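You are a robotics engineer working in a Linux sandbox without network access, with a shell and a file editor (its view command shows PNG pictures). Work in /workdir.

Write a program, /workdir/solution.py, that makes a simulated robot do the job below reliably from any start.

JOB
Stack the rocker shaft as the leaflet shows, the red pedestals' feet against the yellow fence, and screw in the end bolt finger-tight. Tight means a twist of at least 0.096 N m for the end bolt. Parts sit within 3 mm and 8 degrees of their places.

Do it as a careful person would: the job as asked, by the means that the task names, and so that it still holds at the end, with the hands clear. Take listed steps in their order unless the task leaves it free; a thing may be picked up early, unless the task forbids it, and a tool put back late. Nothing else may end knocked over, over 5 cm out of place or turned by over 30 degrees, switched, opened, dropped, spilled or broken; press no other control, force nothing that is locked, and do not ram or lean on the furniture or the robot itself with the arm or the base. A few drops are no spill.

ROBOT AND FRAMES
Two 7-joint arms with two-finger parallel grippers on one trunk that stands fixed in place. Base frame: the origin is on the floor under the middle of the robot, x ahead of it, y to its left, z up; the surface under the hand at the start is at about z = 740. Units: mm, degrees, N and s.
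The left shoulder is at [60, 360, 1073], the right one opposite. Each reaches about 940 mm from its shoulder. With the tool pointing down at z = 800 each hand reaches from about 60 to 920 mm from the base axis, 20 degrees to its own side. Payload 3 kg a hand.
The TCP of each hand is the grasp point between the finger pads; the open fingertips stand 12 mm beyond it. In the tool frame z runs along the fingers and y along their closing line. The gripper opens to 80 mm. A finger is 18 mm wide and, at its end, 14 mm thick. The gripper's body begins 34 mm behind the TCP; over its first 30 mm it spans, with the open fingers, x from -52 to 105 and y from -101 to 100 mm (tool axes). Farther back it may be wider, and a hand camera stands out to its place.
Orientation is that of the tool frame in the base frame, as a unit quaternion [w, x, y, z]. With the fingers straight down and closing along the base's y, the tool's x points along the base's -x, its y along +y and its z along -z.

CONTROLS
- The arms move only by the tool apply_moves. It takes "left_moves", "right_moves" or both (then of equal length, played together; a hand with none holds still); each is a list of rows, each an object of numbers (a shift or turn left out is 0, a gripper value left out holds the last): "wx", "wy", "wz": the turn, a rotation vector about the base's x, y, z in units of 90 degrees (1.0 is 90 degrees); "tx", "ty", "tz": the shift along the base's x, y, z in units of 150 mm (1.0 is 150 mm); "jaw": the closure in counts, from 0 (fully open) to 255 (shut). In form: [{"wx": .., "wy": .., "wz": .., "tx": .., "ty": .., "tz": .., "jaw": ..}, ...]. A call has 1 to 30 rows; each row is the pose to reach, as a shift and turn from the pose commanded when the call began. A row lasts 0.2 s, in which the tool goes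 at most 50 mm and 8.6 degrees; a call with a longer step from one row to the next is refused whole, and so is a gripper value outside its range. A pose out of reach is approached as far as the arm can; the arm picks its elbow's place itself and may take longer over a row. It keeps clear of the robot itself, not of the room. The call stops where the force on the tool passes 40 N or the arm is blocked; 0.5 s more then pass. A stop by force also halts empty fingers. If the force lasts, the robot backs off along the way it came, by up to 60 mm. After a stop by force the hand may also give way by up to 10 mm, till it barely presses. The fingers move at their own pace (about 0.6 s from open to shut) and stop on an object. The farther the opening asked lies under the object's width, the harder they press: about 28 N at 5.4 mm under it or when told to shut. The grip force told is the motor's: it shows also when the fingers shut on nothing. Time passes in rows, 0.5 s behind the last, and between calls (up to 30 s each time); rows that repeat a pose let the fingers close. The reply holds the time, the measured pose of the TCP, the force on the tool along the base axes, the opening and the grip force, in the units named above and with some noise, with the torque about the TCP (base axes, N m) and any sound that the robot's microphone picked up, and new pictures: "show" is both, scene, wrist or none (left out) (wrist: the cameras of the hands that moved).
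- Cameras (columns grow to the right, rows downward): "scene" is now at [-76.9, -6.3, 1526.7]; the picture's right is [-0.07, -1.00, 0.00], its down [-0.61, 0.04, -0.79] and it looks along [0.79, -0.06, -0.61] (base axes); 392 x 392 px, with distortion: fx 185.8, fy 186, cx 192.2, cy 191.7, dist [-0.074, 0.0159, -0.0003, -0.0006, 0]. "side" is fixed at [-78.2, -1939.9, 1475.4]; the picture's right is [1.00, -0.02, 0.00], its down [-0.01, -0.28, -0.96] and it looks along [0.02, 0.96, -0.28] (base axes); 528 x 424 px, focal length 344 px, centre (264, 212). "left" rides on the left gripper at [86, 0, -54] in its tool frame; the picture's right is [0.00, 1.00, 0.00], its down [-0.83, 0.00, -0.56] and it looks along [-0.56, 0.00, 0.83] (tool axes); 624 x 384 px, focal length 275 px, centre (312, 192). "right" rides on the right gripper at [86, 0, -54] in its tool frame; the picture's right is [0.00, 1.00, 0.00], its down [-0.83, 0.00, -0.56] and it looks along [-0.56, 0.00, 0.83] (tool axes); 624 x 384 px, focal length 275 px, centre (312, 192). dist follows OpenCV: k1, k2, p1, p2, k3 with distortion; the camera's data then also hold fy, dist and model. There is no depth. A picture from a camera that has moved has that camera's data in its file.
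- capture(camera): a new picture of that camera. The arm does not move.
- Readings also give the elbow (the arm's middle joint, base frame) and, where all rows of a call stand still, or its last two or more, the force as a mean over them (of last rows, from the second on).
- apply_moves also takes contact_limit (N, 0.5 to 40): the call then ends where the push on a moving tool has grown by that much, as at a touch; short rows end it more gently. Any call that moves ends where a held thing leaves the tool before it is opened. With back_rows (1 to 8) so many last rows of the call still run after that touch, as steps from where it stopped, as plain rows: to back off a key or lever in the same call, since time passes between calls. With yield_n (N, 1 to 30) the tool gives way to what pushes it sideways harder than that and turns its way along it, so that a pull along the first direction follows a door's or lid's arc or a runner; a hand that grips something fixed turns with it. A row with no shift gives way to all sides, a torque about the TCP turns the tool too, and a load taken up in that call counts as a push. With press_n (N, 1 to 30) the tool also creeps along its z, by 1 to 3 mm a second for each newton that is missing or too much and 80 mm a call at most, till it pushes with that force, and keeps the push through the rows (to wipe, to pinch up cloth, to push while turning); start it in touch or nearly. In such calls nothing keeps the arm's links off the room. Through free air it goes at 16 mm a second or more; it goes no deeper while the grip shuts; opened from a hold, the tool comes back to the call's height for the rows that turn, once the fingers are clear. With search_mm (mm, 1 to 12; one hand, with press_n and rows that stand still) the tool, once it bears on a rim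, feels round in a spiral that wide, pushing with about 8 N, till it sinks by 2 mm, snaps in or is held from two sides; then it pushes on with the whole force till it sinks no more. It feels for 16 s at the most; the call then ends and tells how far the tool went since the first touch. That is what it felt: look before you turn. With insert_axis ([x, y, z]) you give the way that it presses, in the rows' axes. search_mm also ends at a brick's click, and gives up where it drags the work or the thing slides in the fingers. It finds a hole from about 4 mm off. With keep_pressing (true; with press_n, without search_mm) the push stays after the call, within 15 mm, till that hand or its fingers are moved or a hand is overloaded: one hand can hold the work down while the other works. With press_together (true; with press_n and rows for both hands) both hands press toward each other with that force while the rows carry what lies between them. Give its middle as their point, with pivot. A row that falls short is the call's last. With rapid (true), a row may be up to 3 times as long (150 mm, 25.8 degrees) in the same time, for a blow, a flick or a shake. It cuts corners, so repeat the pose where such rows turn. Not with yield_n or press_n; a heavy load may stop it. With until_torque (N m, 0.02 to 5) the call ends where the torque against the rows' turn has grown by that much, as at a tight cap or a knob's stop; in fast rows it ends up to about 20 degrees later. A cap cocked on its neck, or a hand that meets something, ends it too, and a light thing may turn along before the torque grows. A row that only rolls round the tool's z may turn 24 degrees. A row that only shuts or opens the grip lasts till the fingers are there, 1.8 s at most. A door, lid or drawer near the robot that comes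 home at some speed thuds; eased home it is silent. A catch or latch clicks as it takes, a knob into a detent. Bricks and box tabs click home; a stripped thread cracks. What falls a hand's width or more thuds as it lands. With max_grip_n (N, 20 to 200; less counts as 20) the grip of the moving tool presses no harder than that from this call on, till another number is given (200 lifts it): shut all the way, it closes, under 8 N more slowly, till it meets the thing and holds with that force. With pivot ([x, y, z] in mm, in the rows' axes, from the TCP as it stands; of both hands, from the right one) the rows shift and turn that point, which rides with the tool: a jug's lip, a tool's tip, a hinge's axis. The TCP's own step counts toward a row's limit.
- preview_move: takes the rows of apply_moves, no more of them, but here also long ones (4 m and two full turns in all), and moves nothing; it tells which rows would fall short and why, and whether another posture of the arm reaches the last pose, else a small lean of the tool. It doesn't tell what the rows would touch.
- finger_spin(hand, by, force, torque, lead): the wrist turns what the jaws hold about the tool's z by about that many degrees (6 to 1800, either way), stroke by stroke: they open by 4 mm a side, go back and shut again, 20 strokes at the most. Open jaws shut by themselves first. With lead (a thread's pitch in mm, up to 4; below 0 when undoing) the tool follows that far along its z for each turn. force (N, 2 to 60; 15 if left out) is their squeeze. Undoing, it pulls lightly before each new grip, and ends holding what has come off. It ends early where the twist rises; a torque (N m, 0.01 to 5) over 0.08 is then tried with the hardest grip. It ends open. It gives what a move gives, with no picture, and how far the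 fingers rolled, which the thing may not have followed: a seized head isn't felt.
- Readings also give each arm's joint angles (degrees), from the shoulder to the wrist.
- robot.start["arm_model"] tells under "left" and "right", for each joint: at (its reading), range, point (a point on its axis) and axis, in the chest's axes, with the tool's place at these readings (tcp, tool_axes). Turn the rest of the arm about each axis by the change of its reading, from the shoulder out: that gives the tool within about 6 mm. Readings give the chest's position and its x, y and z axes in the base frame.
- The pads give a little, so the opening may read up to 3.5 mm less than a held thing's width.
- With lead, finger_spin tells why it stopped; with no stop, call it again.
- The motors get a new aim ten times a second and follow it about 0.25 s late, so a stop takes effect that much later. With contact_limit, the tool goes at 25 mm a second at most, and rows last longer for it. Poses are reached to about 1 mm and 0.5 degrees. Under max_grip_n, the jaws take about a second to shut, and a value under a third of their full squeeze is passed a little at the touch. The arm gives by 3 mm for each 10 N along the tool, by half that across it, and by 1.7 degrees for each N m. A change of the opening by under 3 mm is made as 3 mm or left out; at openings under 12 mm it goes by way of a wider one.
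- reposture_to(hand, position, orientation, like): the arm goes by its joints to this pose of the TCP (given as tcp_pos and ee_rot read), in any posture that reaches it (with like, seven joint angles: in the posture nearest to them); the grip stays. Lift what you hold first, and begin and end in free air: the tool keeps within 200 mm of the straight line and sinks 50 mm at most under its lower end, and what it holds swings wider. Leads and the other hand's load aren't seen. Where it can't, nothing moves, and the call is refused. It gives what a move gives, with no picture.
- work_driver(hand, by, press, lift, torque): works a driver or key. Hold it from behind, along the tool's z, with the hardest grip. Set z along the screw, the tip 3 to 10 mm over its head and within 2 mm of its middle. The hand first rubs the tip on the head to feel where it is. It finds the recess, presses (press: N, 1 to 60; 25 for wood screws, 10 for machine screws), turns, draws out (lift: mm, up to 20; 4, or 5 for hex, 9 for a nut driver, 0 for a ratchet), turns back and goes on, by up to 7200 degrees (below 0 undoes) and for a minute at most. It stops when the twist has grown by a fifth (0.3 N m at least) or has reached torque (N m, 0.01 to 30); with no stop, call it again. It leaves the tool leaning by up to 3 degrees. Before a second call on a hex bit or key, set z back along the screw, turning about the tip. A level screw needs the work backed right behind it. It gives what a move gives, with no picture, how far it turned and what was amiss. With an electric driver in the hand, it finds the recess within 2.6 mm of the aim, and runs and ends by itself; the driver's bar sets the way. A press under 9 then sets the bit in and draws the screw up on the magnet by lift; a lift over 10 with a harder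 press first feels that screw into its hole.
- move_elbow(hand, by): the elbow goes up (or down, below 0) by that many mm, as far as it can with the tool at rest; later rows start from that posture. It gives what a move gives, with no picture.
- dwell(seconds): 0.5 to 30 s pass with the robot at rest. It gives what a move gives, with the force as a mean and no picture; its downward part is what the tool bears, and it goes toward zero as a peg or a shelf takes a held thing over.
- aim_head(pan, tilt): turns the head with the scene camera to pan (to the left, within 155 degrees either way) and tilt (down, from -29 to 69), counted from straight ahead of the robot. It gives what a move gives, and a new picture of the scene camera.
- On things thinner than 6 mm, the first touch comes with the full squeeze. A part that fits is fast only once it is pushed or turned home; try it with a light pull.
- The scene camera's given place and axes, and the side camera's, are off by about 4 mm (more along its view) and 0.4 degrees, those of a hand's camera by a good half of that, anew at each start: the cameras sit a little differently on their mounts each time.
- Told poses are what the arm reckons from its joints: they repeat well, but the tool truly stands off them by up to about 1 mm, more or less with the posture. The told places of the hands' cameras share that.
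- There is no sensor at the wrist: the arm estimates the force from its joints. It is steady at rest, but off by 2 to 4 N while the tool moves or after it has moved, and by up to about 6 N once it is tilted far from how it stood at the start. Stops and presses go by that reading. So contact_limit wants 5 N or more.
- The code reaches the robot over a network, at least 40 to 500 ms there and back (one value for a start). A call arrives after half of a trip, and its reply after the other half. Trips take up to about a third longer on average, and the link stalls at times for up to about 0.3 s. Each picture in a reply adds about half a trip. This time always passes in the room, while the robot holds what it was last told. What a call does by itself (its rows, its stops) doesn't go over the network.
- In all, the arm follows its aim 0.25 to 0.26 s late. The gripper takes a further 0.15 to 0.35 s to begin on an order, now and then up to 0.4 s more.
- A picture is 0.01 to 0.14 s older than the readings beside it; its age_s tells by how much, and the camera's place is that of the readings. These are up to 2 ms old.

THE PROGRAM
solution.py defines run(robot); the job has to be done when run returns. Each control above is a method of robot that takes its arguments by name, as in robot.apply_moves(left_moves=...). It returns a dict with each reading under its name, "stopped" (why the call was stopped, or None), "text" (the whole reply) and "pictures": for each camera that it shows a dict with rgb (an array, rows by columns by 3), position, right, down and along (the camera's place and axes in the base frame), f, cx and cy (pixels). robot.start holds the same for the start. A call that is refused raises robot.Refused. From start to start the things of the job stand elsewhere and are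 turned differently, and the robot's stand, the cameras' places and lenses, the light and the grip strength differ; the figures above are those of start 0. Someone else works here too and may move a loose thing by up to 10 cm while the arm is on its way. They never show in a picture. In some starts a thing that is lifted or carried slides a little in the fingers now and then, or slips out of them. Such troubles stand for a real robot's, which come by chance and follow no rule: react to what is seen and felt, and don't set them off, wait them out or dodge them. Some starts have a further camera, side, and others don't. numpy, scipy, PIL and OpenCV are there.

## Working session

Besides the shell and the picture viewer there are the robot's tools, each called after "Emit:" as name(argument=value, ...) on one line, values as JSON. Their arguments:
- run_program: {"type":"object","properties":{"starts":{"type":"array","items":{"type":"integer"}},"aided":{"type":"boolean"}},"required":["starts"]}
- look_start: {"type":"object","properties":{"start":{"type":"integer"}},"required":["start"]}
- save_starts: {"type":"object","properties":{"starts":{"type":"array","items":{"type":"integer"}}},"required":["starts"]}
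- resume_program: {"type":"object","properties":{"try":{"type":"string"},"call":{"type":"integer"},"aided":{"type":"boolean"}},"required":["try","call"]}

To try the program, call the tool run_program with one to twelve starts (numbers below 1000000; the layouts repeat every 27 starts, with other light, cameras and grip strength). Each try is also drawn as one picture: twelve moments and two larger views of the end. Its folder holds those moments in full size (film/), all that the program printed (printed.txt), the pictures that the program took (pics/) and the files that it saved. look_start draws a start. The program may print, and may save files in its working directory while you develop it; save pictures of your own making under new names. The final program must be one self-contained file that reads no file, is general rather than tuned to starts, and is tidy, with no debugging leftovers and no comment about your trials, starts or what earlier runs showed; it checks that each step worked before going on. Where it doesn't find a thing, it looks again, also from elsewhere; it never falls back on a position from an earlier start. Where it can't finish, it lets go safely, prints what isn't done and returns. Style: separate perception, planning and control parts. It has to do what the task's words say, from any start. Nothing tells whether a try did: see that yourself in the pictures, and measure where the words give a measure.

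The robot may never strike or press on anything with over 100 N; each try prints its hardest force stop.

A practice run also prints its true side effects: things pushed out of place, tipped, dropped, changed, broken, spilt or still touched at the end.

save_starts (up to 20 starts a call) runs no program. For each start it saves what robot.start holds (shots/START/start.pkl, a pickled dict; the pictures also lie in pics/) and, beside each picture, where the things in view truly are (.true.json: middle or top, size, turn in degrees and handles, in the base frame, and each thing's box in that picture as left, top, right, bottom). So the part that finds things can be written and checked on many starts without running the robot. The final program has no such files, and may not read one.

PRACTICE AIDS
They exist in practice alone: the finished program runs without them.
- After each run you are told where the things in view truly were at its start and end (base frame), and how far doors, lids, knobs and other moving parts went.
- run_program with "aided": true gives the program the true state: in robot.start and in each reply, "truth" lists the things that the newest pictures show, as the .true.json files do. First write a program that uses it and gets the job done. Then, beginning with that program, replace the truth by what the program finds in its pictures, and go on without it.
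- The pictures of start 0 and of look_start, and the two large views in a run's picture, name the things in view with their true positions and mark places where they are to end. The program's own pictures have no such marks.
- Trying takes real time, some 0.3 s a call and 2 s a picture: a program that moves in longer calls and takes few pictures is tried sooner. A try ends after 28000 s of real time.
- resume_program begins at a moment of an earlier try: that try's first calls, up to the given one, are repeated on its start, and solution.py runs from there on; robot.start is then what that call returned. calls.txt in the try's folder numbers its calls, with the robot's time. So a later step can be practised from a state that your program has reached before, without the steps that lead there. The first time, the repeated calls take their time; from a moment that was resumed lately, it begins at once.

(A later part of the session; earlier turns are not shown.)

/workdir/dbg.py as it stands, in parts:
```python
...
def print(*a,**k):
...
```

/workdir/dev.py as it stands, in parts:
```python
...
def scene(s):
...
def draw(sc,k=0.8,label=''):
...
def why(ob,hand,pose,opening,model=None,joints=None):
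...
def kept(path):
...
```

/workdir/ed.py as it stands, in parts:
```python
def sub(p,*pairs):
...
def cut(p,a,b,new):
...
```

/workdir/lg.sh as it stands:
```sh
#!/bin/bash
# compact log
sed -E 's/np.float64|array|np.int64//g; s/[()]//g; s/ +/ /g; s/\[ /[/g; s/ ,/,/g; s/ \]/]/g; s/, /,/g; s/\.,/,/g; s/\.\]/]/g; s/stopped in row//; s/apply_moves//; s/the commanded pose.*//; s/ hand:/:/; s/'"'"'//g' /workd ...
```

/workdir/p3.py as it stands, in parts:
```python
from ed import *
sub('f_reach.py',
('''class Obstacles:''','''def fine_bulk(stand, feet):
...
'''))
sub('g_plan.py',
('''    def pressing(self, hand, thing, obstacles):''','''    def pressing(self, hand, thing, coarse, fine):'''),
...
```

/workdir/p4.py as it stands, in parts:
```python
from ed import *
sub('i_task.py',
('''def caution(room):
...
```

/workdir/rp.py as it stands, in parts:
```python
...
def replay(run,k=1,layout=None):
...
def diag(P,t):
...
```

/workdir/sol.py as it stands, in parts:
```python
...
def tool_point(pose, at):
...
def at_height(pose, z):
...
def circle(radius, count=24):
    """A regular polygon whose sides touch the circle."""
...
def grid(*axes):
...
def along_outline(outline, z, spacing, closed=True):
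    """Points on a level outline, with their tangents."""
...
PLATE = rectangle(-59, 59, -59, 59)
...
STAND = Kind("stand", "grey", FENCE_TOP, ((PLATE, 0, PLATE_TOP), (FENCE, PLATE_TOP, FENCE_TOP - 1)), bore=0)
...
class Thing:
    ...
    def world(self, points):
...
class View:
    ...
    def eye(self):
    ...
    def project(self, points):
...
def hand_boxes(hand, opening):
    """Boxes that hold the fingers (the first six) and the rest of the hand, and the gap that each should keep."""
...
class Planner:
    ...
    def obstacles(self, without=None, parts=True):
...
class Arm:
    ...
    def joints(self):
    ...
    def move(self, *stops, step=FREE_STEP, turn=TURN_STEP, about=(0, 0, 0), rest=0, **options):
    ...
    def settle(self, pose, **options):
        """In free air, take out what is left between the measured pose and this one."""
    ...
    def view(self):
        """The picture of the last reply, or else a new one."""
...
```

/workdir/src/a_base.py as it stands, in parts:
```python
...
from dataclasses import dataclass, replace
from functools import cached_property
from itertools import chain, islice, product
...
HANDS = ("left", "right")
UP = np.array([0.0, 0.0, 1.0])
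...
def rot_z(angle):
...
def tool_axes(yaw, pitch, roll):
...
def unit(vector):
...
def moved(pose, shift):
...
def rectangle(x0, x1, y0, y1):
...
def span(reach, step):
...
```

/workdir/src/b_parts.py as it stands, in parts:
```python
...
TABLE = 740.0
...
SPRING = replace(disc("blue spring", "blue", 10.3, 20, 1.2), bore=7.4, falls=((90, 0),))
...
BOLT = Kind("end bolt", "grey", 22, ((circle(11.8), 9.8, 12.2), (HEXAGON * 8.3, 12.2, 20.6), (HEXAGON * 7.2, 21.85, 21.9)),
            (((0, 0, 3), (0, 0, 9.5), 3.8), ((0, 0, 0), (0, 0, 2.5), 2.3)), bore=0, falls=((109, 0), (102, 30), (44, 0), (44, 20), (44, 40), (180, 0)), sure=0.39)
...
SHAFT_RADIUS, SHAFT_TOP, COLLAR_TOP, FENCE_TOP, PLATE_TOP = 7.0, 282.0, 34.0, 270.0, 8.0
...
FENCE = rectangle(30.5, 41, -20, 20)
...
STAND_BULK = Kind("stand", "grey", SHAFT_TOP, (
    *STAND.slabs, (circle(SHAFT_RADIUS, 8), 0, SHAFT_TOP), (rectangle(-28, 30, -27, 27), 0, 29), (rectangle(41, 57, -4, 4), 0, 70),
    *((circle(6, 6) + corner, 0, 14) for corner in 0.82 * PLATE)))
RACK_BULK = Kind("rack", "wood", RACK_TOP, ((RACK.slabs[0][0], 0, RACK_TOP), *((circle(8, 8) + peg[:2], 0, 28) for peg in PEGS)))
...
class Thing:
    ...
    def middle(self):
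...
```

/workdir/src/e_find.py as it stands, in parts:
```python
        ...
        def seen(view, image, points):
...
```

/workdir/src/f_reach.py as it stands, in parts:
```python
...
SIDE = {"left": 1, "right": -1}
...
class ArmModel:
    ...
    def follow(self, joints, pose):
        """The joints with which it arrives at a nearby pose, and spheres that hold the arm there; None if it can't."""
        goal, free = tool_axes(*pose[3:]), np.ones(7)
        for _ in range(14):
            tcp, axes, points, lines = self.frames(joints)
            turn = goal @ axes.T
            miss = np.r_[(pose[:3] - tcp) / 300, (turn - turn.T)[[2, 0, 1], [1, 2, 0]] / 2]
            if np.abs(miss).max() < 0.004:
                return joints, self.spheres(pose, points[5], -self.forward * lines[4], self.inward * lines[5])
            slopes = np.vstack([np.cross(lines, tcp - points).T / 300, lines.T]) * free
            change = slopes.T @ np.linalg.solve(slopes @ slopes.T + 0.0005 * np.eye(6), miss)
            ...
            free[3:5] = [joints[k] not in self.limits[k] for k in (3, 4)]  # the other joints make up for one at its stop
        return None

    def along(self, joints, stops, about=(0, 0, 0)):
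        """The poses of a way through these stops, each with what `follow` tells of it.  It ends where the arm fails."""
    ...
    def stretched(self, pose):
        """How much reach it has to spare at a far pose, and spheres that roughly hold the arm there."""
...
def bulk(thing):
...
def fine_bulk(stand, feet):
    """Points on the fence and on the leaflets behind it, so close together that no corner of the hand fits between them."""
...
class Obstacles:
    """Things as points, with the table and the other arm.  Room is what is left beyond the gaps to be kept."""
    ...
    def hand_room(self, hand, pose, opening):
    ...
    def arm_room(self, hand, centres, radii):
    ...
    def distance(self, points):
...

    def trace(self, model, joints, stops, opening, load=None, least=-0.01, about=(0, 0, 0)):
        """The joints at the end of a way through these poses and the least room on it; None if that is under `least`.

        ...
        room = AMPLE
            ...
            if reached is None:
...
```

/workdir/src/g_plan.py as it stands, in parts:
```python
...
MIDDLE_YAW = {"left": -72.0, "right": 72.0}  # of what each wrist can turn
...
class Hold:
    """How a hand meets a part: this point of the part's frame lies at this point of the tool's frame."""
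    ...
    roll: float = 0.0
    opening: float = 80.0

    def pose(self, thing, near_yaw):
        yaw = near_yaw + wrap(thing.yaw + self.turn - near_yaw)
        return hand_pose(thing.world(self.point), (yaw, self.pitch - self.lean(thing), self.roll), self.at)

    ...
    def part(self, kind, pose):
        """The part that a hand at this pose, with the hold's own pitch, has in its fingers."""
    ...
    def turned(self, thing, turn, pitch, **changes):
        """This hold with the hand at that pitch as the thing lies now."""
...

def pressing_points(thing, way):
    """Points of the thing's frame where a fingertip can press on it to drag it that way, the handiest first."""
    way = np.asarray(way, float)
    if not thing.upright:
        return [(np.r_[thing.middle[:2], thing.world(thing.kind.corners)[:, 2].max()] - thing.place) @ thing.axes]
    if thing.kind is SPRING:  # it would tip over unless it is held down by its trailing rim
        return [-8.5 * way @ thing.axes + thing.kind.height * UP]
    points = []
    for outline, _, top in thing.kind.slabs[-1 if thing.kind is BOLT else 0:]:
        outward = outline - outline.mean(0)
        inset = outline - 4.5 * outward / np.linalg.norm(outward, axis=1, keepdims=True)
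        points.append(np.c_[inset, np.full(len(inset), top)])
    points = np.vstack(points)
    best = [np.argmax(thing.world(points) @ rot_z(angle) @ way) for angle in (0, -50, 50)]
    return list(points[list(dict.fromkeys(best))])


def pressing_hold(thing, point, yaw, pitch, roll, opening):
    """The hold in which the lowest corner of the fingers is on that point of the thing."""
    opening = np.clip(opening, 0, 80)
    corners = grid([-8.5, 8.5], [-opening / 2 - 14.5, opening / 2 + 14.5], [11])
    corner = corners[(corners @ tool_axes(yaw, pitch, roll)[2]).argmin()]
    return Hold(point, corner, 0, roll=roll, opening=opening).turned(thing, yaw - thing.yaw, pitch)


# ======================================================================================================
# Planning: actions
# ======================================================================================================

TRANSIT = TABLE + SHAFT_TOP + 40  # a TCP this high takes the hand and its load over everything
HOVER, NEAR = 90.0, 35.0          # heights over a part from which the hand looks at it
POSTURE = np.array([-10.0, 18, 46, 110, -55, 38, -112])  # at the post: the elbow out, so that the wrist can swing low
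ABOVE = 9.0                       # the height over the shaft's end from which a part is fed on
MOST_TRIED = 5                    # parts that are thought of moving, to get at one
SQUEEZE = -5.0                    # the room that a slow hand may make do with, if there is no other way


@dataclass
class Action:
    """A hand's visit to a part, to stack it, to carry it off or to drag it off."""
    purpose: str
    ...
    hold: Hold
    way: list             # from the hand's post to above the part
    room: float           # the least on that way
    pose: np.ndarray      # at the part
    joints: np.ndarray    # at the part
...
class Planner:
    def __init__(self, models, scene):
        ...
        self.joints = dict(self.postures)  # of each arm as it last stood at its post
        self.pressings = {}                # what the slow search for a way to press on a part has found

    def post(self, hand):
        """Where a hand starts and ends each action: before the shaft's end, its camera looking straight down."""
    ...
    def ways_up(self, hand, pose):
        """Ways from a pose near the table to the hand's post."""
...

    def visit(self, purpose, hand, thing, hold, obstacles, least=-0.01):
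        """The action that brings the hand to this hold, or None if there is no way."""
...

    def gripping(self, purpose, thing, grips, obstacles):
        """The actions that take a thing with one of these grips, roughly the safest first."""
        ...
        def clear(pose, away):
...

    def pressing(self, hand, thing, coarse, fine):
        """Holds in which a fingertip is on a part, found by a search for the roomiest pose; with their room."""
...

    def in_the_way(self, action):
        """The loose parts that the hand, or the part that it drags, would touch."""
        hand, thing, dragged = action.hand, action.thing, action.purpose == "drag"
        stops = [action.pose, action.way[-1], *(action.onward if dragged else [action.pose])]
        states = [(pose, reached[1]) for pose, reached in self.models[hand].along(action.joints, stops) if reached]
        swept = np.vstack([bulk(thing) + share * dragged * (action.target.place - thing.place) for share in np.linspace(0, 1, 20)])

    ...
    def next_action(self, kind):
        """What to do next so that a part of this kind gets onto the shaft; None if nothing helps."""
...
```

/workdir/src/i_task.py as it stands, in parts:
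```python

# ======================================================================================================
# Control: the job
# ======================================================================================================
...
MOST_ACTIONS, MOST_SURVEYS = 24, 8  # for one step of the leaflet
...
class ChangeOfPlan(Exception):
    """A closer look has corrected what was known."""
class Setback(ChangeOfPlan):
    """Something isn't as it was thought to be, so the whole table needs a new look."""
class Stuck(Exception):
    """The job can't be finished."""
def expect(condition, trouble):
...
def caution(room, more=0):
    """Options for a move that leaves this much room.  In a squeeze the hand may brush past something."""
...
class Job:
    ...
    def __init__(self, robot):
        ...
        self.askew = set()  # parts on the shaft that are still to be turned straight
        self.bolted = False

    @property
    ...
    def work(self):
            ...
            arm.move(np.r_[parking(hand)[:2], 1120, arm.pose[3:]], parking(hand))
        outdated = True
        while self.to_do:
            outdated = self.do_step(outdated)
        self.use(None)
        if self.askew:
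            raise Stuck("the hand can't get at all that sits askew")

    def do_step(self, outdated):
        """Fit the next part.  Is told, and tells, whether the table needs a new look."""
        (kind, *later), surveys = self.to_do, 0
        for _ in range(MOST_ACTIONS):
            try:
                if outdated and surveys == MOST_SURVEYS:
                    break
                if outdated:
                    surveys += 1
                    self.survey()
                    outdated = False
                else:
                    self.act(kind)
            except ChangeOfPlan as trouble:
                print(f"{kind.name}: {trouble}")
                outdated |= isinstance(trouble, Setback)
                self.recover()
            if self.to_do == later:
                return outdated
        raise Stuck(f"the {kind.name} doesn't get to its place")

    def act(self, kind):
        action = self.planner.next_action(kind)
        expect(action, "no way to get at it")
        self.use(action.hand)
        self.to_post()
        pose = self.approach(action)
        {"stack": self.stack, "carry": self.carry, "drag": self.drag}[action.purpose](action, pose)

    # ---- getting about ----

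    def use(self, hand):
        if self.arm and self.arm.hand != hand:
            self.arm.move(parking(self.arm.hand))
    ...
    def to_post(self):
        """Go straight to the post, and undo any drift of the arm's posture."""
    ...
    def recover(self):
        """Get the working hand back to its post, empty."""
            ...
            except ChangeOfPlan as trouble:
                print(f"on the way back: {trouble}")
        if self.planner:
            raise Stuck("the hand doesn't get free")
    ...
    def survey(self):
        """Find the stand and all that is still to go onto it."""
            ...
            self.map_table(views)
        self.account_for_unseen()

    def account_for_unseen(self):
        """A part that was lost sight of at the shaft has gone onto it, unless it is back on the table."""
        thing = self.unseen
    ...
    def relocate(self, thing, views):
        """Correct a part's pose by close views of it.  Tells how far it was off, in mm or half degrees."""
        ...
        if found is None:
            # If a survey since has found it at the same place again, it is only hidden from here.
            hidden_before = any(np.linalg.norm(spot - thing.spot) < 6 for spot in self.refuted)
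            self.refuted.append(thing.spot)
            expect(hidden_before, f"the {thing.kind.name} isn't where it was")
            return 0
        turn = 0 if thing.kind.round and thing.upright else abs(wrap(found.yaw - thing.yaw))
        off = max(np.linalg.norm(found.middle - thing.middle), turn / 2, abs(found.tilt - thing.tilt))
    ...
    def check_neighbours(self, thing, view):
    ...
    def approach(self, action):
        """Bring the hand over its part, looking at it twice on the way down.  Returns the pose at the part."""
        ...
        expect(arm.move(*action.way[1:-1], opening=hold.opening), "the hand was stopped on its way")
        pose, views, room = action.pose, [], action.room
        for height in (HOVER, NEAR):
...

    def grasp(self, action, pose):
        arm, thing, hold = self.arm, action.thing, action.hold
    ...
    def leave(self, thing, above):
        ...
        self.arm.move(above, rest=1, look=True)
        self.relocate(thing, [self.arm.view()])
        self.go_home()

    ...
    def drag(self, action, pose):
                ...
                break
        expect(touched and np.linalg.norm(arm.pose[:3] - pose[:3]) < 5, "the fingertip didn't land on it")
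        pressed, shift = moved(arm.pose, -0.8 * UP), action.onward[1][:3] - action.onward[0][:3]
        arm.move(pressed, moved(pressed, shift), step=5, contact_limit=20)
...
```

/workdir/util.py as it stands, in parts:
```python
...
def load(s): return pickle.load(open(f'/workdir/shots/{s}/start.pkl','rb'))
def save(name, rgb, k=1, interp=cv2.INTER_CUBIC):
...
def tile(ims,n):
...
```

```bash
cd /workdir; export OMP_NUM_THREADS=1; cat > t45.py <<'E'
from rp import *
P,V=replay('032_start18',40); sc=P.scene
pose=np.array([704.7,-37,760,243,-44,0.])
t=min(sc.things,key=lambda t:np.linalg.norm(t.place-[699,-29,740]))
ob=P.obstacles(t)
for z in (760,756,752): print(z,why(ob,'right',at_height(pose,z),56.8,P.models['right'],P.joints['right']))
im=draw(sc,2.0); k=2.0
Pp=lambda p:np.round(np.c_[(550-p[:,1])*k,(1000-p[:,0])*k]).astype(np.int32)
for b in hand_boxes('right',56.8)[0]:
    c=tool_point(pose,grid(*b)); cv2.polylines(im,[cv2.convexHull(Pp(c))],True,(0,255,255),1)
im=im[300:1100,800:1600]
Vs,th,_=kept('runs/032_start18/039_table.pkl')
save('a',tile([im,cv2.resize(Vs[0].rgb.astype(np.uint8),(800,492))],2))
E
python t45.py; ./lg.sh 032_start18 | sed -n 60,85p | cut -c1-200
```

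```text
760  UNREACH
756 F0:0.1@[673.  -8. 748.] table f0 -0.1 UNREACH
752 F0:-2.5@[673.  -8. 748.] cam:1.3@[714.  12. 852.] table f0 -4.1 UNREACH
[242 714] PRINT red pedestal: the fingers landed on something
[259 769] SURVEY#43 True 15 [709.8 50.7 740] 0.1 {left: [710.5,50.7,1022.3],right: [709.2,50.7,1021.5]} [end bolt,[658.1,-272.6,755.2],109]
[259 769] ACTION 5 red pedestal carry,right,red pedestal,[704,-37.4,756.1,243,-44,0],room 27,open 56,[510,-165,740],0.0 2s
[266 813] table#44 red pedestal 1 s0.85 [699.3,-29,740],-27,0.0 moved [0.8 0.5 0] err [-0.1,1.1,0],-0.1,0
[267 816] table#45 red pedestal 2 s0.85 [699.2,-29.1,740],-27,0.0 moved [-0.2 -0.1 0] err [-0.3,1.1,0],-0.0,0
[269 821] stop  8 [704.5 -37.3 759.9] [-1.6 -1.1 2.2] 56.0  6 right: the force on the tool changed by as much as was asked; the commanded 
[269 821] PRINT red pedestal: the fingers landed on something
[286 886] SURVEY#46 True 15 [709.8 50.7 740] 0.1 {left: [710.5,50.7,1022.3],right: [709.2,50.7,1021.5]} [end bolt,[657.8,-273,755.2],109]
[286 886] ACTION 5 red pedestal carry,right,red pedestal,[704.3,-37,756.1,241.5,-44,0],room 26,open 50,[510,-165,740],0.0 3s
[293 931] table#47 red pedestal 1 s0.85 [699.3,-29,740],-27,0.0 moved [0.3 0. 0] err [-0.2,1.2,0],0.1,0
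[294 934] table#48 red pedestal 2 s0.85 [699.3,-29,740],-27,0.0 moved [0. -0. 0] err [-0.1,1.1,0],-0.1,0
[296 939] stop  8 [704. -38.3 757.2] [-1.6 -1.9 1.8] 50.0  6 right: the force on the tool changed by as much as was asked; the commanded 
[304 960] table#49 red pedestal 1 s0.85 [512.6,-164.2,740],-91,0.0 moved [2.6 0.8 0] err [-0.5,0.3,0],-0.1,0
[309 971] ACTION 5 red pedestal stack,right,red pedestal,[512.3,-180,755.7,88.9,-15,0],room 30,open 51,None 1s
[311 978] table#50 red pedestal 1 s0.83 [512,-164.1,740],-91,0.0 moved [-0.7 0.1 0] err [-1.2,0.4,0],0.2,0
[312 982] table#51 red pedestal 2 s0.83 [512,-164.3,740],-91,0.0 moved [0. -0.2 0] err [-1.2,0.2,0],0.1,0
[317 996] hand#52 s0.57 red pedestal [-0.3,-0.1,-2.6],0.4,-3.4 w 37.2 true tilt 23
[327 1019] shaft#53 red pedestal s0.64 [0.2,0.3,0.1],-1.0 true [0.3,-0.6,0.5],-1.0,0
[327 1019] shaft#54 silver rocker s0.42 [-1.6,0.3,0.1],3.2 true [-0.5,-0.6,-0.3],3.0,0
[332 1029] ACTION 6 black rocker stack,left,black rocker,[656.6,186.9,753.5,75,0,0],room 29,open 80,None 0s
[340 1053] table#55 black rocker 1 s0.63 [663.2,190.1,740],-104,0.0 moved [0.7 0.6 0] err [0.9,1.5,0],-0.3,0
[341 1057] table#56 black rocker 2 s0.65 [663.1,190.1,740],-104,0.0 moved [-0.1 -0. 0] err [0.8,1.4,0],-0.3,0
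[346 1068] stop  None [656.9 186.5 1037.2] [0.3 -0.5 -2.6] 0.0  10 left: the held thing left the tool; 
[346 1068] [heard: thud]
[346 1068] PRINT black rocker: it slipped out of the fingers
[364 1119] SURVEY#57 True 14 [709.8 50.7 740] 0.1 {left: [710.5,50.7,1022.3],right: [709.2,50.7,1021.5]} [end bolt,[658.1,-273.1,755.2],109]
```

View /workdir/v/a.png

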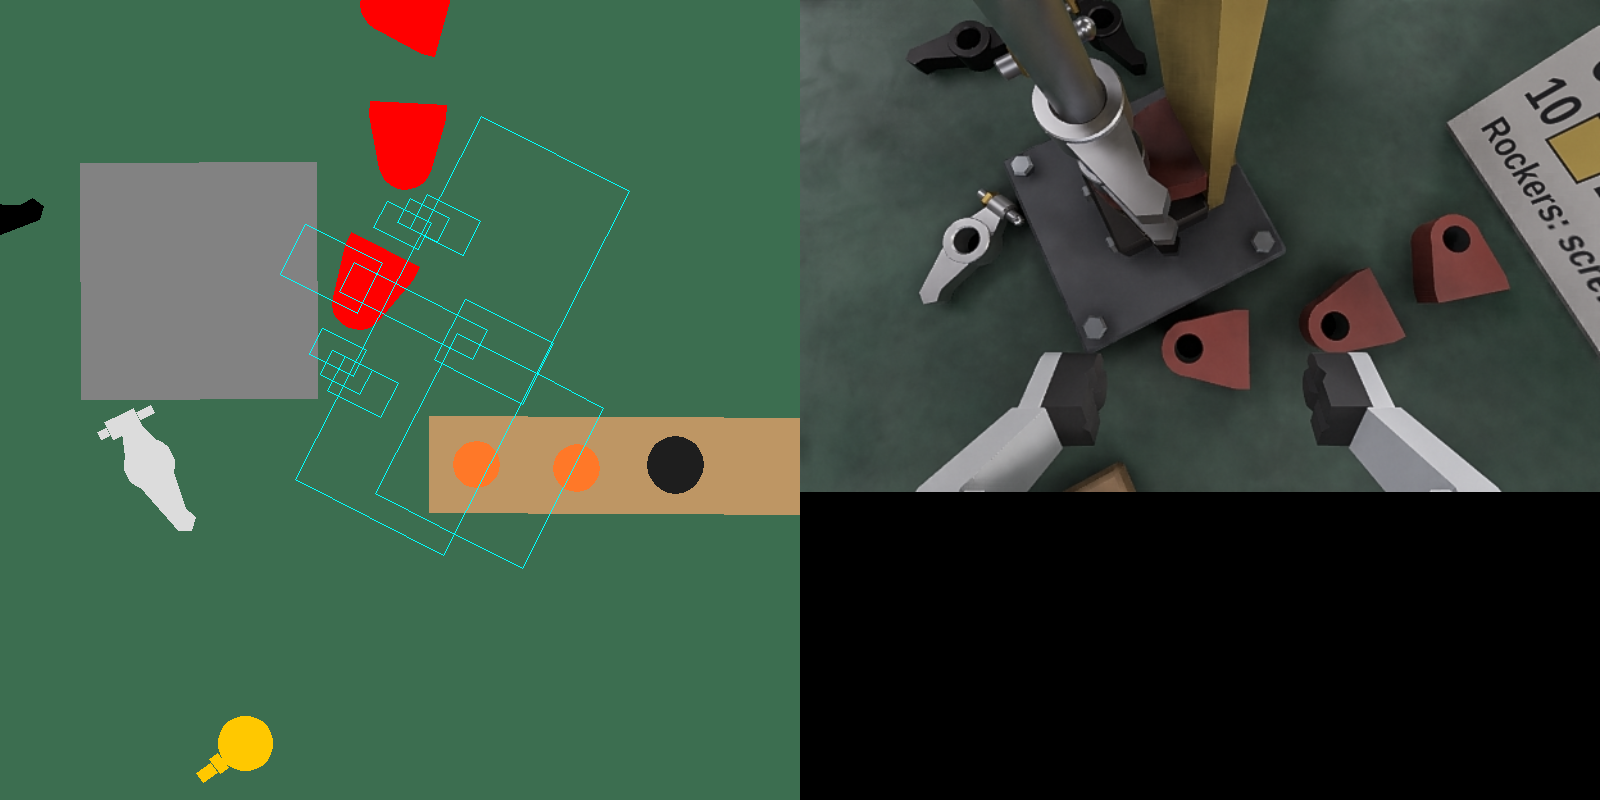

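```bash
cd /workdir; python - <<'E'
import json,glob
for f in glob.glob('shots/18/pics/*.true.json'):
    d=json.load(open(f))
    L=d if isinstance(d,list) else list(d.values())[0]
    print(f,[ (t['name'],t.get('centre'),t.get('size')) for t in L if not any(k in t['name'] for k in('rocker','spring','ring','banjo'))])
E
export OMP_NUM_THREADS=1; cat > t46.py <<'E'
from rp import *
ims=[]
for k in (38,39):
  Vs,th,_=kept(f'runs/032_start18/0{k}_table.pkl'); v=Vs[-1]
  st=Thing(STAND,np.array([709.8,50.7,740]),0.1)
  im=cv2.resize((255*(v.rgb/255)**.6).astype(np.uint8),None,fx=4,fy=4,interpolation=cv2.INTER_CUBIC)
  for z,col in ((0,(255,0,0)),(8,(0,255,255))):
    for p in v.project(st.world(along_outline(PLATE,z,5)[0])): cv2.circle(im,tuple(np.round((p+.5)*4-.5).astype(int).tolist()),1,col,-1)
  c=np.round(v.project(st.world([0,-45,0]))*4).astype(int); ims.append(im[max(c[1]-350,0):c[1]+350,max(c[0]-550,0):c[0]+450])
save('a',tile(ims,2))
E
python t46.py
```

```text
Traceback (most recent call last):
  File "<stdin>", line 5, in <module>
TypeError: 'float' object is not iterable
```

View /workdir/v/a.png

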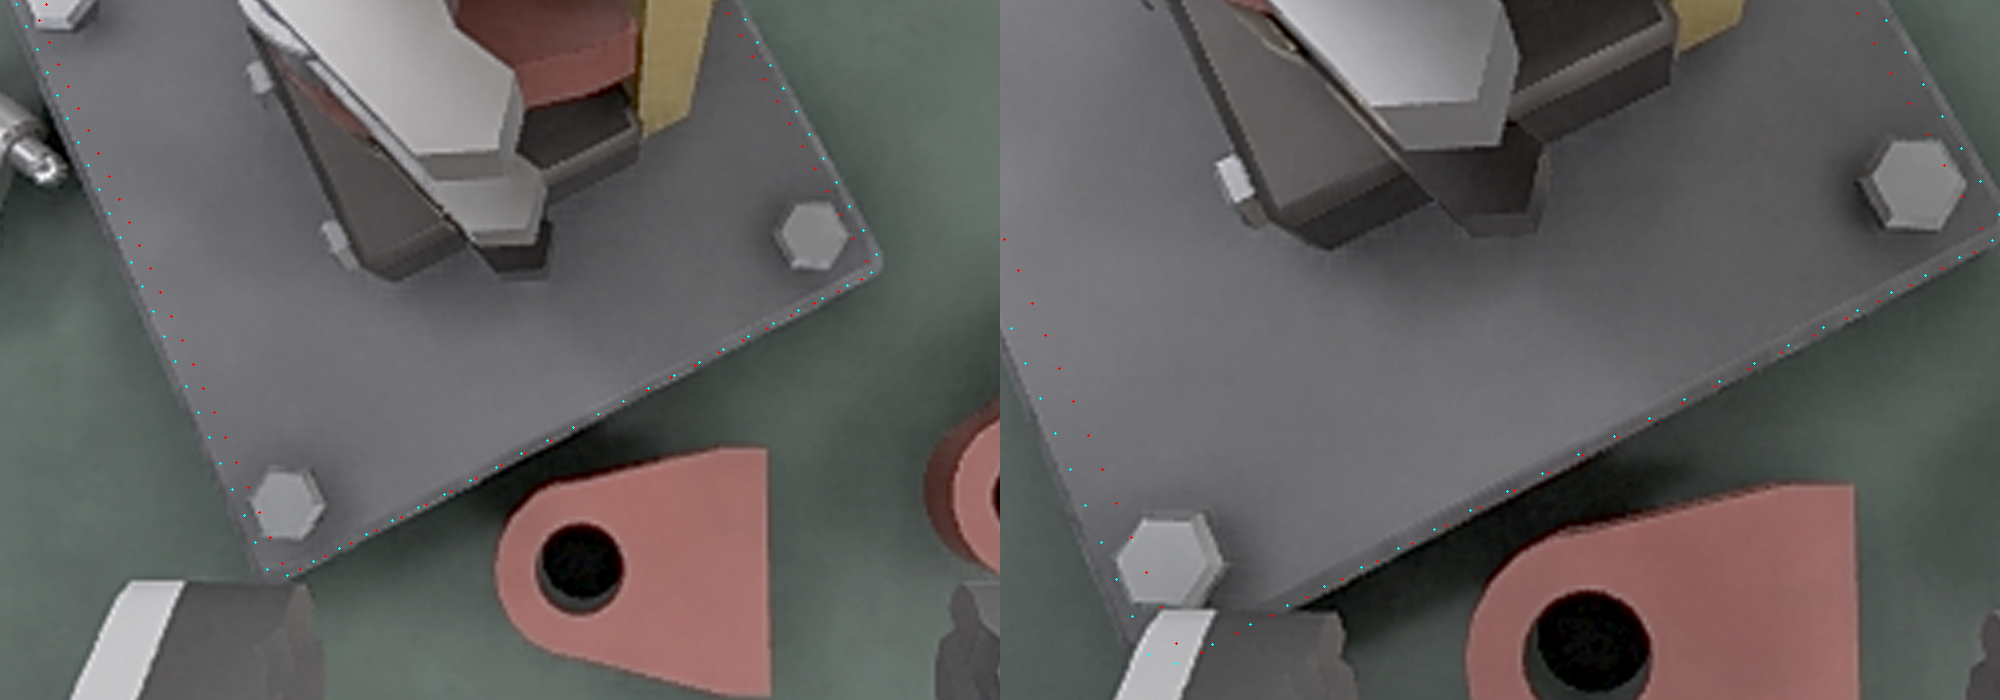

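```bash
cd /workdir; cp -r src src_bak032; cat ed.py; grep -n "refuted" src/e_find.py; cat > /tmp/e1.py <<'E'
import sys; sys.path.insert(0,'/workdir')
from ed import *
sub('b_parts.py',("""    *STAND.slabs, (circle(SHAFT_RADIUS, 8), 0, SHAFT_TOP), (rectangle(-28, 30, -27, 27), 0, 29), (rectangle(41, 57, -4, 4), 0, 70),
    *((circle(6, 6) + corner, 0, 14) for corner in 0.82 * PLATE)))""",
"""    (1.025 * PLATE, 0, 10.5), (FENCE, 0, FENCE_TOP), (circle(SHAFT_RADIUS, 8), 0, SHAFT_TOP), (rectangle(-28, 30, -27, 27), 0, 29),
    (rectangle(41, 57, -4, 4), 0, 70), *((circle(6, 6) + corner, 0, 15) for corner in 0.83 * PLATE)))"""))
sub('a_base.py',("from functools import cached_property","from functools import cached_property, partial"))
cut('g_plan.py','def pressing_points(thing, way):','# ======================================================================================================\n# Planning: actions','''def pressing_points(thing, way):
    """Points of the thing's frame where a fingertip can press on it to drag it that way, the handiest first."""
    if not thing.upright:
        return [(np.r_[thing.middle[:2], thing.world(thing.kind.corners)[:, 2].max()] - thing.place) @ thing.axes]
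    points = []
    for outline, _, top in thing.kind.slabs[-1 if thing.kind is BOLT else 0:]:
        outward = outline - outline.mean(0)
        inset = outline - 4.5 * outward / np.linalg.norm(outward, axis=1, keepdims=True)
        points.append(np.c_[inset, np.full(len(inset), top)])
    points = np.vstack(points)
    best = [np.argmax(thing.world(points) @ rot_z(angle) @ way) for angle in (0, -50, 50)]
    return list(points[list(dict.fromkeys(best))])


def pressing_hold(thing, point, yaw, pitch, roll, opening):
    """The hold in which the lowest corner of the fingers is on that point of the thing."""
    opening = np.clip(opening, 0, 80)
    corners = grid([-8.5, 8.5], [-opening / 2 - 14.5, opening / 2 + 14.5], [11])
    corner = corners[(corners @ tool_axes(yaw, pitch, roll)[2]).argmin()]
    return Hold(point, corner, 0, roll=roll, opening=opening).turned(thing, yaw - thing.yaw, pitch)


def pushing_hold(thing, ways, *values):
    """The hold in which a fingertip's face leans over a spring's rim to push it one of these ways; so it doesn't tip."""
    hold = pressing_hold(thing, None, *values)
    edges = -np.diag(np.sign(hold.at))        # from the lowest corner; each stands square on one of the faces that meet there
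    rising = edges @ tool_axes(*values[:3]).T
    facings = -rising * [1, 1, 0] / (np.hypot(*rising.T[:2])[:, None] + 1e-9)
    flaws = np.linalg.norm(facings[:, None] - ways, axis=2).min(1) + np.maximum(np.abs(rising[:, 2] - 0.65) - 0.22, 0)
    face = flaws.argmin()
    slopes = unit(np.delete(rising[:, 2], face) + 1e-9)
    return replace(hold, point=(thing.kind.height * UP - 11 * facings[face]) @ thing.axes, push=facings[face], flaw=40 * flaws[face],
                   at=hold.at + (5 * slopes[::-1] + 3 * slopes) @ np.delete(edges, face, 0))


def drag_shifts(hand, hold):
    """By how much a part in this hold may be dragged toward the hand's side, the best first."""
    lengths = [150, 120, 90, 60, 35]
    if hold.push is not None:
        return np.outer(lengths, hold.push)
    return np.multiply(sorted(grid([0, -25, -50, -80, 20], lengths, [0]), key=lambda shift: 0.6 * shift[0] - shift[1]), [1, SIDE[hand], 0])


''')
sub('g_plan.py',
("""    opening: float = 80.0

    def pose(""","""    opening: float = 80.0
    push: tuple = None    # the way in which it pushes the part, if it can't drag it any other way
    flaw: float = 0.0     # how badly it suits that, in mm of room

    def pose("""),
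("""POSTURE = np""","""FROM_ABOVE = np.outer([HOVER, NEAR, 22], UP)
POSTURE = np"""),
("""    way: list             # from the hand's post to above the part
    room: float           # the least on that way
""","""    way: list             # from the hand's post to the first stop of the entry
    room: float           # the least on that way
    entry: np.ndarray     # three stops before the part, as shifts from it
"""),
("""        self.pressings = {}                # what the slow search for a way to press on a part has found
""","""        self.pressings = {}                # what the slow search for a way to press on a part has found
        self.failed = []                   # poses at a part from which nothing came
"""))
cut('g_plan.py','    def visit(self','    def gripping(','''    def visit(self, purpose, hand, thing, hold, obstacles, least=-0.01, entry=FROM_ABOVE):
        """The action that brings the hand to this hold, or None if there is no way."""
        model, pose = self.models[hand], hold.pose(thing, MIDDLE_YAW[hand])
        stops = [*(moved(pose, shift) for shift in entry), pose]
        if model.stretched(pose)[0] < 0 or min(obstacles.hand_room(hand, stop, hold.opening) for stop in stops) < least:
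            return None
        if any(np.abs(pose - other).max() < 5 for other in self.failed):
            return None
        load = None if purpose == "drag" else (bulk(thing) - pose[:3]) @ tool_axes(*pose[3:])
        for way in self.ways_up(hand, stops[0]):
            above = obstacles.trace(model, self.joints[hand], way[::-1], hold.opening, load, least)
            if above:
                down = obstacles.trace(model, above[0], stops, hold.opening, least=least)
                return down and Action(purpose, hand, thing, hold, way[::-1], above[1], entry, pose, down[0])
        return None

    def room_on(self, action, joints, stops):
        """The room on an action's last stretch, if it goes through these poses; None if there is too little."""
        least = (SQUEEZE if action.purpose == "drag" else 0) - 1
        traced = self.obstacles(action.thing).trace(self.models[action.hand], joints, stops, action.hold.opening, least=least)
        return traced and traced[1]

''')
cut('g_plan.py','    def pressing(self','    def in_the_way(','''    def touches(self, hand, thing, obstacles):
        """Functions that give, for the hand's angles and opening, a hold in which it can drag a part to its side."""
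        side = np.array([0, SIDE[hand], 0])
        if thing.kind is not SPRING or not thing.upright:
            return [partial(pressing_hold, thing, point) for point in pressing_points(thing, side)]
        ways = [way for way in (rot_z(angle) @ side for angle in span(35, 2.5)) if obstacles.let_slide(bulk(thing), 70 * way)]
        return [partial(pushing_hold, thing, np.array(ways))] if ways else []

    def pressing(self, hand, thing, coarse, fine):
        """Holds in which a fingertip is on a part, found by a search for the roomiest pose; with their room."""
        model = self.models[hand]

        def room(hold, obstacles):
            pose = hold.pose(thing, MIDDLE_YAW[hand])
            reach, spheres = model.stretched(pose)
            return min(2 * reach - 2, obstacles.hand_room(hand, pose, hold.opening) if reach > -40 else 0, obstacles.arm_room(hand, *spheres))

        def cost(values, touch, obstacles):
            hold, twist = touch(*values), abs(values[0] - MIDDLE_YAW[hand])
            return hold.flaw - min(room(hold, obstacles), 10) + np.abs(values[1:3]).sum() / 50 + max(0, twist - 165)

        def improved(values, touch, step, count, obstacles):
            simplex = values + np.r_[np.zeros((1, 4)), step * np.eye(4)]
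            best = minimize(cost, values, (touch, obstacles), "Nelder-Mead", options=dict(initial_simplex=simplex, maxfev=count))
            return best.fun, best.x, touch

        angles = grid(MIDDLE_YAW[hand] + span(160, 20), np.arange(-55, 35, 14), span(55, 11), [0, 80])
        trials = [(cost(values, touch, coarse), values, touch) for touch in self.touches(hand, thing, coarse) for values in angles]
        for keep, *search_by in ((40, 7, 40, coarse), (10, 5, 100, coarse), (5, 3, 150, fine)):
            unlike = []
            for _, values, touch in sorted(trials, key=lambda trial: trial[0]):
                if len(unlike) < keep and all(np.abs(values - other).max() > 21 for other, _ in unlike):
                    unlike.append((values, touch))
            trials = [improved(*start, *search_by) for start in unlike]
        holds = [touch(*values) for _, values, touch in trials]
        return [(room(hold, fine), hand, hold) for hold in holds if hold.flaw < 6]

    def dragging(self, thing, obstacles):
        """Actions that drag a part out of a corner where the fingers can't close on it."""
        coarse, obstacles = obstacles, Obstacles([obstacles.points, fine_bulk(self.scene.stand, self.scene.leaflets)])
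        case = thing, len(self.scene.stack), *thing.place.round(), round(thing.yaw)
        if case not in self.pressings:
            self.pressings[case] = [entry for hand in HANDS if thing.floor == TABLE for entry in self.pressing(hand, thing, coarse, obstacles)]
        holds = [(room - slack, hand, hold) for room, hand, hold in self.pressings[case] for slack in (0.7, 2.5)]
        for room, hand, hold in sorted(holds, key=lambda entry: -entry[0]):
            least = min(room, 0)
            shifts = [shift for shift in drag_shifts(hand, hold) if least > SQUEEZE and obstacles.let_slide(bulk(thing), shift)]
            entries = [FROM_ABOVE] + [np.array([shift + HOVER * UP, shift + NEAR * UP, 14 * UP]) for shift in shifts[:3]]
            action = shifts and next(filter(None, (self.visit("drag", hand, thing, hold, obstacles, least, entry) for entry in entries)), None)
            for shift in shifts if action else ():
                onward = [action.pose, moved(action.pose, shift), moved(action.pose, shift + NEAR * UP)]
                if obstacles.trace(self.models[hand], action.joints, onward, hold.opening, least=least):
                    yield replace(action, target=replace(thing, place=thing.place + shift), onward=onward)
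                    break

''')
sub('g_plan.py',("""        stops = [action.pose, action.way[-1], *(action.onward if dragged else [action.pose])]
        states = [(pose, reached[1]) for pose, reached in self.models[hand].along(action.joints, stops) if reached]
""","""        ways = [[moved(action.pose, shift) for shift in (0 * UP, 0 * UP, *action.entry[::-1])], action.onward if dragged else []]
        states = [(pose, reached[1]) for way in ways for pose, reached in self.models[hand].along(action.joints, way) if reached]
"""))
sub('f_reach.py',("""    def trace(self, model""","""    def let_slide(self, points, shift):
        \"\"\"Whether a thing with these points can slide so far.\"\"\"
        return min(self.distance(points + share * shift) for share in np.linspace(0.05, 1, 20)) > min(3, self.distance(points) - 1)

    def trace(self, model"""))
cut('i_task.py','        outdated = True\n        while self.to_do:','    # ---- getting about','''        while self.to_do:
            self.do_step()
        self.use(None)
        if self.askew:
            raise Stuck("the hand can't get at all that sits askew")

    def do_step(self):
        """Fit the next part."""
        (kind, *later), surveys = self.to_do, 0
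        for _ in range(MOST_ACTIONS):
            try:
                if not self.outdated:
                    self.act(kind)
                elif surveys < MOST_SURVEYS:
                    surveys += 1
                    self.survey()
            except ChangeOfPlan as trouble:
                self.note(trouble)
                self.recover()
            if self.to_do == later:
                return
        raise Stuck(f"the {kind.name} doesn't get to its place")

    def note(self, trouble):
        print(f"Trouble: {trouble}.")
        self.outdated |= isinstance(trouble, Setback)

    def act(self, kind):
        action, failed = self.planner.next_action(kind), self.planner.failed
        if action is None:
            failed.clear()
            raise Setback(f"there is no way to get at the {kind.name}")
        self.use(action.hand)
        self.to_post()
        failed.append(action.pose)
        {"stack": self.stack, "carry": self.carry, "drag": self.drag}[action.purpose](action, self.approach(action))
        failed.pop()

''')
sub('i_task.py',
("""        self.bolted = False
""","""        self.outdated = True  # whether the table needs a new look
        self.bolted = False
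"""),
("""                print(f"on the way back: {trouble}")
""","""                self.note(trouble)
"""),
("""        self.account_for_unseen()

""","""        self.account_for_unseen()
        self.outdated = False

"""),
("""Tells how far it was off, in mm or half degrees.\"\"\"""","""Tells how far it was off, in mm or half degrees; None if it isn't seen.\"\"\""""),
("""            # If a survey since has found it at the same place again, it is only hidden from here.
            hidden_before = any(np.linalg.norm(spot - thing.spot) < 6 for spot in self.refuted)
            self.refuted.append(thing.spot)
            expect(hidden_before, f"the {thing.kind.name} isn't where it was")
            return 0
""","""            return None
"""),
("""        self.relocate(thing, [self.arm.view()])
""","""        expect(self.relocate(thing, [self.arm.view()]) is not None, f"the {thing.kind.name} isn't where it was left")
"""),
("""        expect(touched and np.linalg.norm(arm.pose[:3] - pose[:3]) < 5, "the fingertip didn't land on it")
""","""        expect((touched or action.hold.push is not None) and np.linalg.norm(arm.pose[:3] - pose[:3]) < 7, "the fingertip didn't land on it")
"""))
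cut('i_task.py','        pose, views, room = action.pose, [], action.room','    def grasp(','''        # A part may be hidden from here if it lies in a corner, or if it was missed before and then found there again.
        hidden = action.purpose == "drag" or any(np.linalg.norm(spot - thing.spot) < 6 for spot in self.refuted)
        pose, views, room = action.pose, [], action.room
        for stop in (0, 1):
            expect(arm.move(moved(pose, action.entry[stop]), rest=1, look=True, **caution(room)), "the hand touched something")
            views.append(arm.view())
            off = self.relocate(thing, views)
            if off is None:
                self.refuted.append(thing.spot)
                expect(hidden, f"the {thing.kind.name} isn't where it was")
            if stop == 0:
                self.check_neighbours(thing, views[0])
            pose = hold.pose(thing, action.pose[3])
            room = self.planner.room_on(action, arm.joints, [arm.pose, *(moved(pose, shift) for shift in action.entry[stop + 1:]), pose])
            if (off or 0) > 16 or room is None:
                raise ChangeOfPlan(f"the {thing.kind.name} needs another approach")
        arm.settle(moved(pose, action.entry[2]), **caution(room))
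        return pose

''')
E
python /tmp/e1.py; ./build.sh dbg.py; sed -n 150,277p src/e_find.py
```

```text
def sub(p,*pairs):
    p='/workdir/src/'+p; s=open(p).read()
    for a,b in pairs:
        assert s.count(a)==1,(p,a,s.count(a)); s=s.replace(a,b)
    open(p,'w').write(s)
def cut(p,a,b,new):
    p='/workdir/src/'+p; s=open(p).read(); i=s.index(a); j=s.index(b,i) if b else len(s)
    open(p,'w').write(s[:i]+new+s[j:])
197:    def __init__(self, table_map, surroundings, refuted):
198:        self.map, self.refuted = table_map, refuted
232:            for rough, contrast, views in roughs(SPRING, 0.15, count - len(kept) + 1 + len(self.refuted)):
234:                if all(np.linalg.norm(thing.spot - spot) > 20 for spot in self.refuted):
264:def find_things(table_map, surroundings, wanted, refuted=()):
267:    Near the `refuted` spots a faint likeness doesn't count."""
268:    finder = Finder(table_map, surroundings, refuted)
        corners = map_cells(thing.world(thing.kind.corners if outline is None else prism(outline, 0, 0)))
        paint(mask, corners[ConvexHull(corners).vertices])
    return mask > 0


def find_surroundings(table_map):
    """The part of the map that is not table top, and points along the feet of the leaflets."""
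    solid = (table_map.colour("any", TABLE) > 0.5) & ~grown(covered_by(table_map.stand), 25)
    unseen = np.isnan(table_map.layers(lambda view: view.light, TABLE)[0]) & ~grown(covered_by(table_map.stand), 25)
    large = cv2.morphologyEx(cv2.medianBlur((solid | unseen).astype(np.uint8), 5), cv2.MORPH_OPEN, np.ones((61, 61)),
                             borderType=cv2.BORDER_REPLICATE)
    first = int(map_cells(table_map.stand.place)[0])
    behind = (large * solid)[first:]
    feet = [(first + behind[:, column].argmax(), column) for column in range(0, MAP_SHAPE[1], 3)
            if behind[:, column].any() and not behind[:40, column].any()]
    return large > 0, MAP_CORNER + MAP_CELL * np.reshape(feet, (-1, 2))


def confirm(views, rough):
    """The pose that the edges in these views give to a roughly placed thing, and how well edges and colour agree."""
    kind = rough.kind
    turns = span(3, 1.5) if kind is RACK else span(12, 6) if not rough.upright else \
        [0] if kind.round else span(24, 12) if kind is BOLT else span(12, 6)
    thing, _ = match_thing(views, rough, grid(span(9, 1.5), span(9, 1.5), [0]), turns)
    thing, score = match_thing(views, thing, grid(span(1, 0.5), span(1, 0.5), [0]), np.array(turns) / 4,
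                               span(7, 7) if thing.leaning else [0])
    return thing, score * ramp(colour_share(views, thing), 0.2, 0.45)


def likeliest(views, trials):
    """These poses of one thing with their scores, in order: one that explains more edges counts for more."""
    def weight(thing, score):
        return (score - CHANCE) * np.sqrt(sum(len(visible_edges(thing, view.eye)[0]) for view in views))
    return sorted(trials, key=lambda trial: -weight(*trial))


def any_pose(views, kind, spot):
    """The best of all the poses in which a thing may lie on about this spot."""
    shifts = grid(span(14, 2), span(14, 2), [0])
    trials = [match_thing(views[:2], resting(kind, spot, yaw, *fall), shifts) for fall in ((0, 0), *kind.falls)
              for yaw in range(-180, 180, 360 if kind.round and not fall[0] else 15)]
    return likeliest(views, [confirm(views, thing) for thing, _ in likeliest(views[:2], trials)[:5]])[0]


class Finder:
    """Explains the table map thing by thing."""

    def __init__(self, table_map, surroundings, refuted):
        self.map, self.refuted = table_map, refuted
        behind = int(map_cells(table_map.stand.place)[0] + 60 / MAP_CELL)
        border = grown(surroundings, 40)
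        border[behind:] = grown(np.maximum.accumulate(surroundings[behind:]), 6)
        border = np.pad(border[:-35, 35:-35], ((0, 35), (35, 35)), constant_values=True)
        self.floors = {TABLE: ~(border | grown(covered_by(table_map.stand), 1.5))}
        self.things = []

    def keep_best(self, trials, count, least):
        kept = []
        for thing, score in sorted(trials, key=lambda trial: -trial[1]):
            if len(kept) < count and score > least and self.floors[thing.floor][covered_by(thing)].mean() > 0.55:
                thing.score = score
                kept.append(thing)
                for free in self.floors.values():
                    free &= ~grown(covered_by(thing), 2)
        self.things += kept
        return kept

    def collect(self, kind, count, height):
        """Keep up to `count` things of this kind; they show best at this height above what they lie on."""
        if count <= 0:
            return []
        images = {floor: self.map.colour(kind.colour if floor == TABLE else kind.colour.replace("any", "grey"), floor + height)
                  for floor in self.floors}

        def roughs(shape, least, most):
            return [(rough, contrast, self.map.best_views(rough.place)) for floor, image in images.items()
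                    for rough, contrast in search(image * self.floors[floor], shape, floor, least)[:most]]

        trials = [confirm(views, rough) for rough, _, views in roughs(kind, 0.25 if kind.round else 0.4, 3 * count + 3)]
        kept = self.keep_best(trials, count, kind.sure)
        if len(kept) < count:  # one may have fallen over, so any blot of its colour is worth a try
            trials = []
            for rough, contrast, views in roughs(SPRING, 0.15, count - len(kept) + 1 + len(self.refuted)):
                thing, score = any_pose(views, kind, rough.place)
                if all(np.linalg.norm(thing.spot - spot) > 20 for spot in self.refuted):
                    trials.append((thing, score + contrast / 2))
            kept += self.keep_best(trials, count - len(kept), 0.35)
        return kept

    def top(self, channel, thing, radius):
        """What each view shows in this channel on a circle round the bore."""
        points = thing.middle + np.c_[circle(radius), np.full(24, thing.kind.height / 2)]
        return self.map.sample(lambda view: getattr(view, channel), points)

    def collect_from_pegs(self, rack):
        self.floors[TABLE + RACK_TOP] = grown(covered_by(rack), 14)
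        for place in rack.world(PEGS):
            views, shifts = self.map.best_views(place), grid(span(3, 0.5), span(3, 0.5), [0])
            peg = Thing(RING, place)
            duller = np.median(self.top("warm", peg, 20)) - np.median(self.top("warm", peg, 10)) > 0.06
            thing, score = match_thing(views, Thing(WASHER if duller else RING, place), shifts)
            thing.score = score
            if score > thing.kind.sure:
                self.things.append(thing)
            self.floors[TABLE + RACK_TOP] &= ~grown(covered_by(peg), 3 + 5 * (thing in self.things))  # a bare peg looks like a ring

    def tell_rockers_apart(self, rockers, blacks, silvers):
        """Glare can make a black rocker look pale, so each counts as dark as its darkest view."""
        shades = [self.top("light", rocker, 9.8).min() for rocker in rockers]
        for rank, index in enumerate(np.argsort(shades)):
            black = rank < blacks if len(rockers) == blacks + silvers else shades[index] < -0.32
            rockers[index].kind = BLACK_ROCKER if black else SILVER_ROCKER


def find_things(table_map, surroundings, wanted, refuted=()):
    """The rack, and of each kind as many parts as the list `wanted` holds, if the map shows so many.

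    Near the `refuted` spots a faint likeness doesn't count."""
    finder = Finder(table_map, surroundings, refuted)
    finder.collect(PEDESTAL, wanted.count(PEDESTAL), 18)
    for rack in finder.collect(RACK, 1, 12):
        finder.collect_from_pegs(rack)
    finder.collect(SPRING, wanted.count(SPRING), 15)
    blacks, silvers = wanted.count(BLACK_ROCKER), wanted.count(SILVER_ROCKER)
    finder.tell_rockers_apart(finder.collect(BLACK_ROCKER, blacks + silvers, 12), blacks, silvers)
    for kind, height in ((BANJO, 9), (RING, 4), (BOLT, 14), (WASHER, 4)):
        finder.collect(kind, wanted.count(kind) - sum(thing.kind is kind for thing in finder.things), height)
    return finder.things
```

```bash
cd /workdir; export OMP_NUM_THREADS=1; time timeout 560 python t20.py 21 24 26 15 12 22 7 1 2>&1 | tail -20
```

```text
21 FAIL blue spring [array([145.,  19.,   0.])] [cper0] [dror [82. -6.] r9] [cror0] [crol0] t=179
24 FAIL blue spring [array([94., -6.,  0.])] [crol0] t=129
26 ok [dspr [104. -26.] r11][dspr [118. -59.] r17][cbar0][cspr20][crol20][cper20][crol0] t=95
15 ok [cper-12][dspr [136. -27.] r13][cbal0][cspr-24][drol [114.  85.] r24][crol0][cbor5>109][cbor-39>44] t=100
12 FAIL brass banjo [array([203., -13.,   0.])] [dror [103.   7.] r9] [cror10] t=117
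22 ok [crol0][crol0][drol [111.  52.] r21][cbar0][cpel0][crol0][cper0] t=94
7 ok [crol0][drol [112.  46.] r16][dbal [-76.   7.] r23][cper20][cror0] t=136
1 ok [crol0][crol0][crol0][drol [113.  14.] r3][crol-12][dper [ 91. -82.] r25][cper0] t=114
real	8m6.982s
user	15m20.636s
sys	0m34.802s
```

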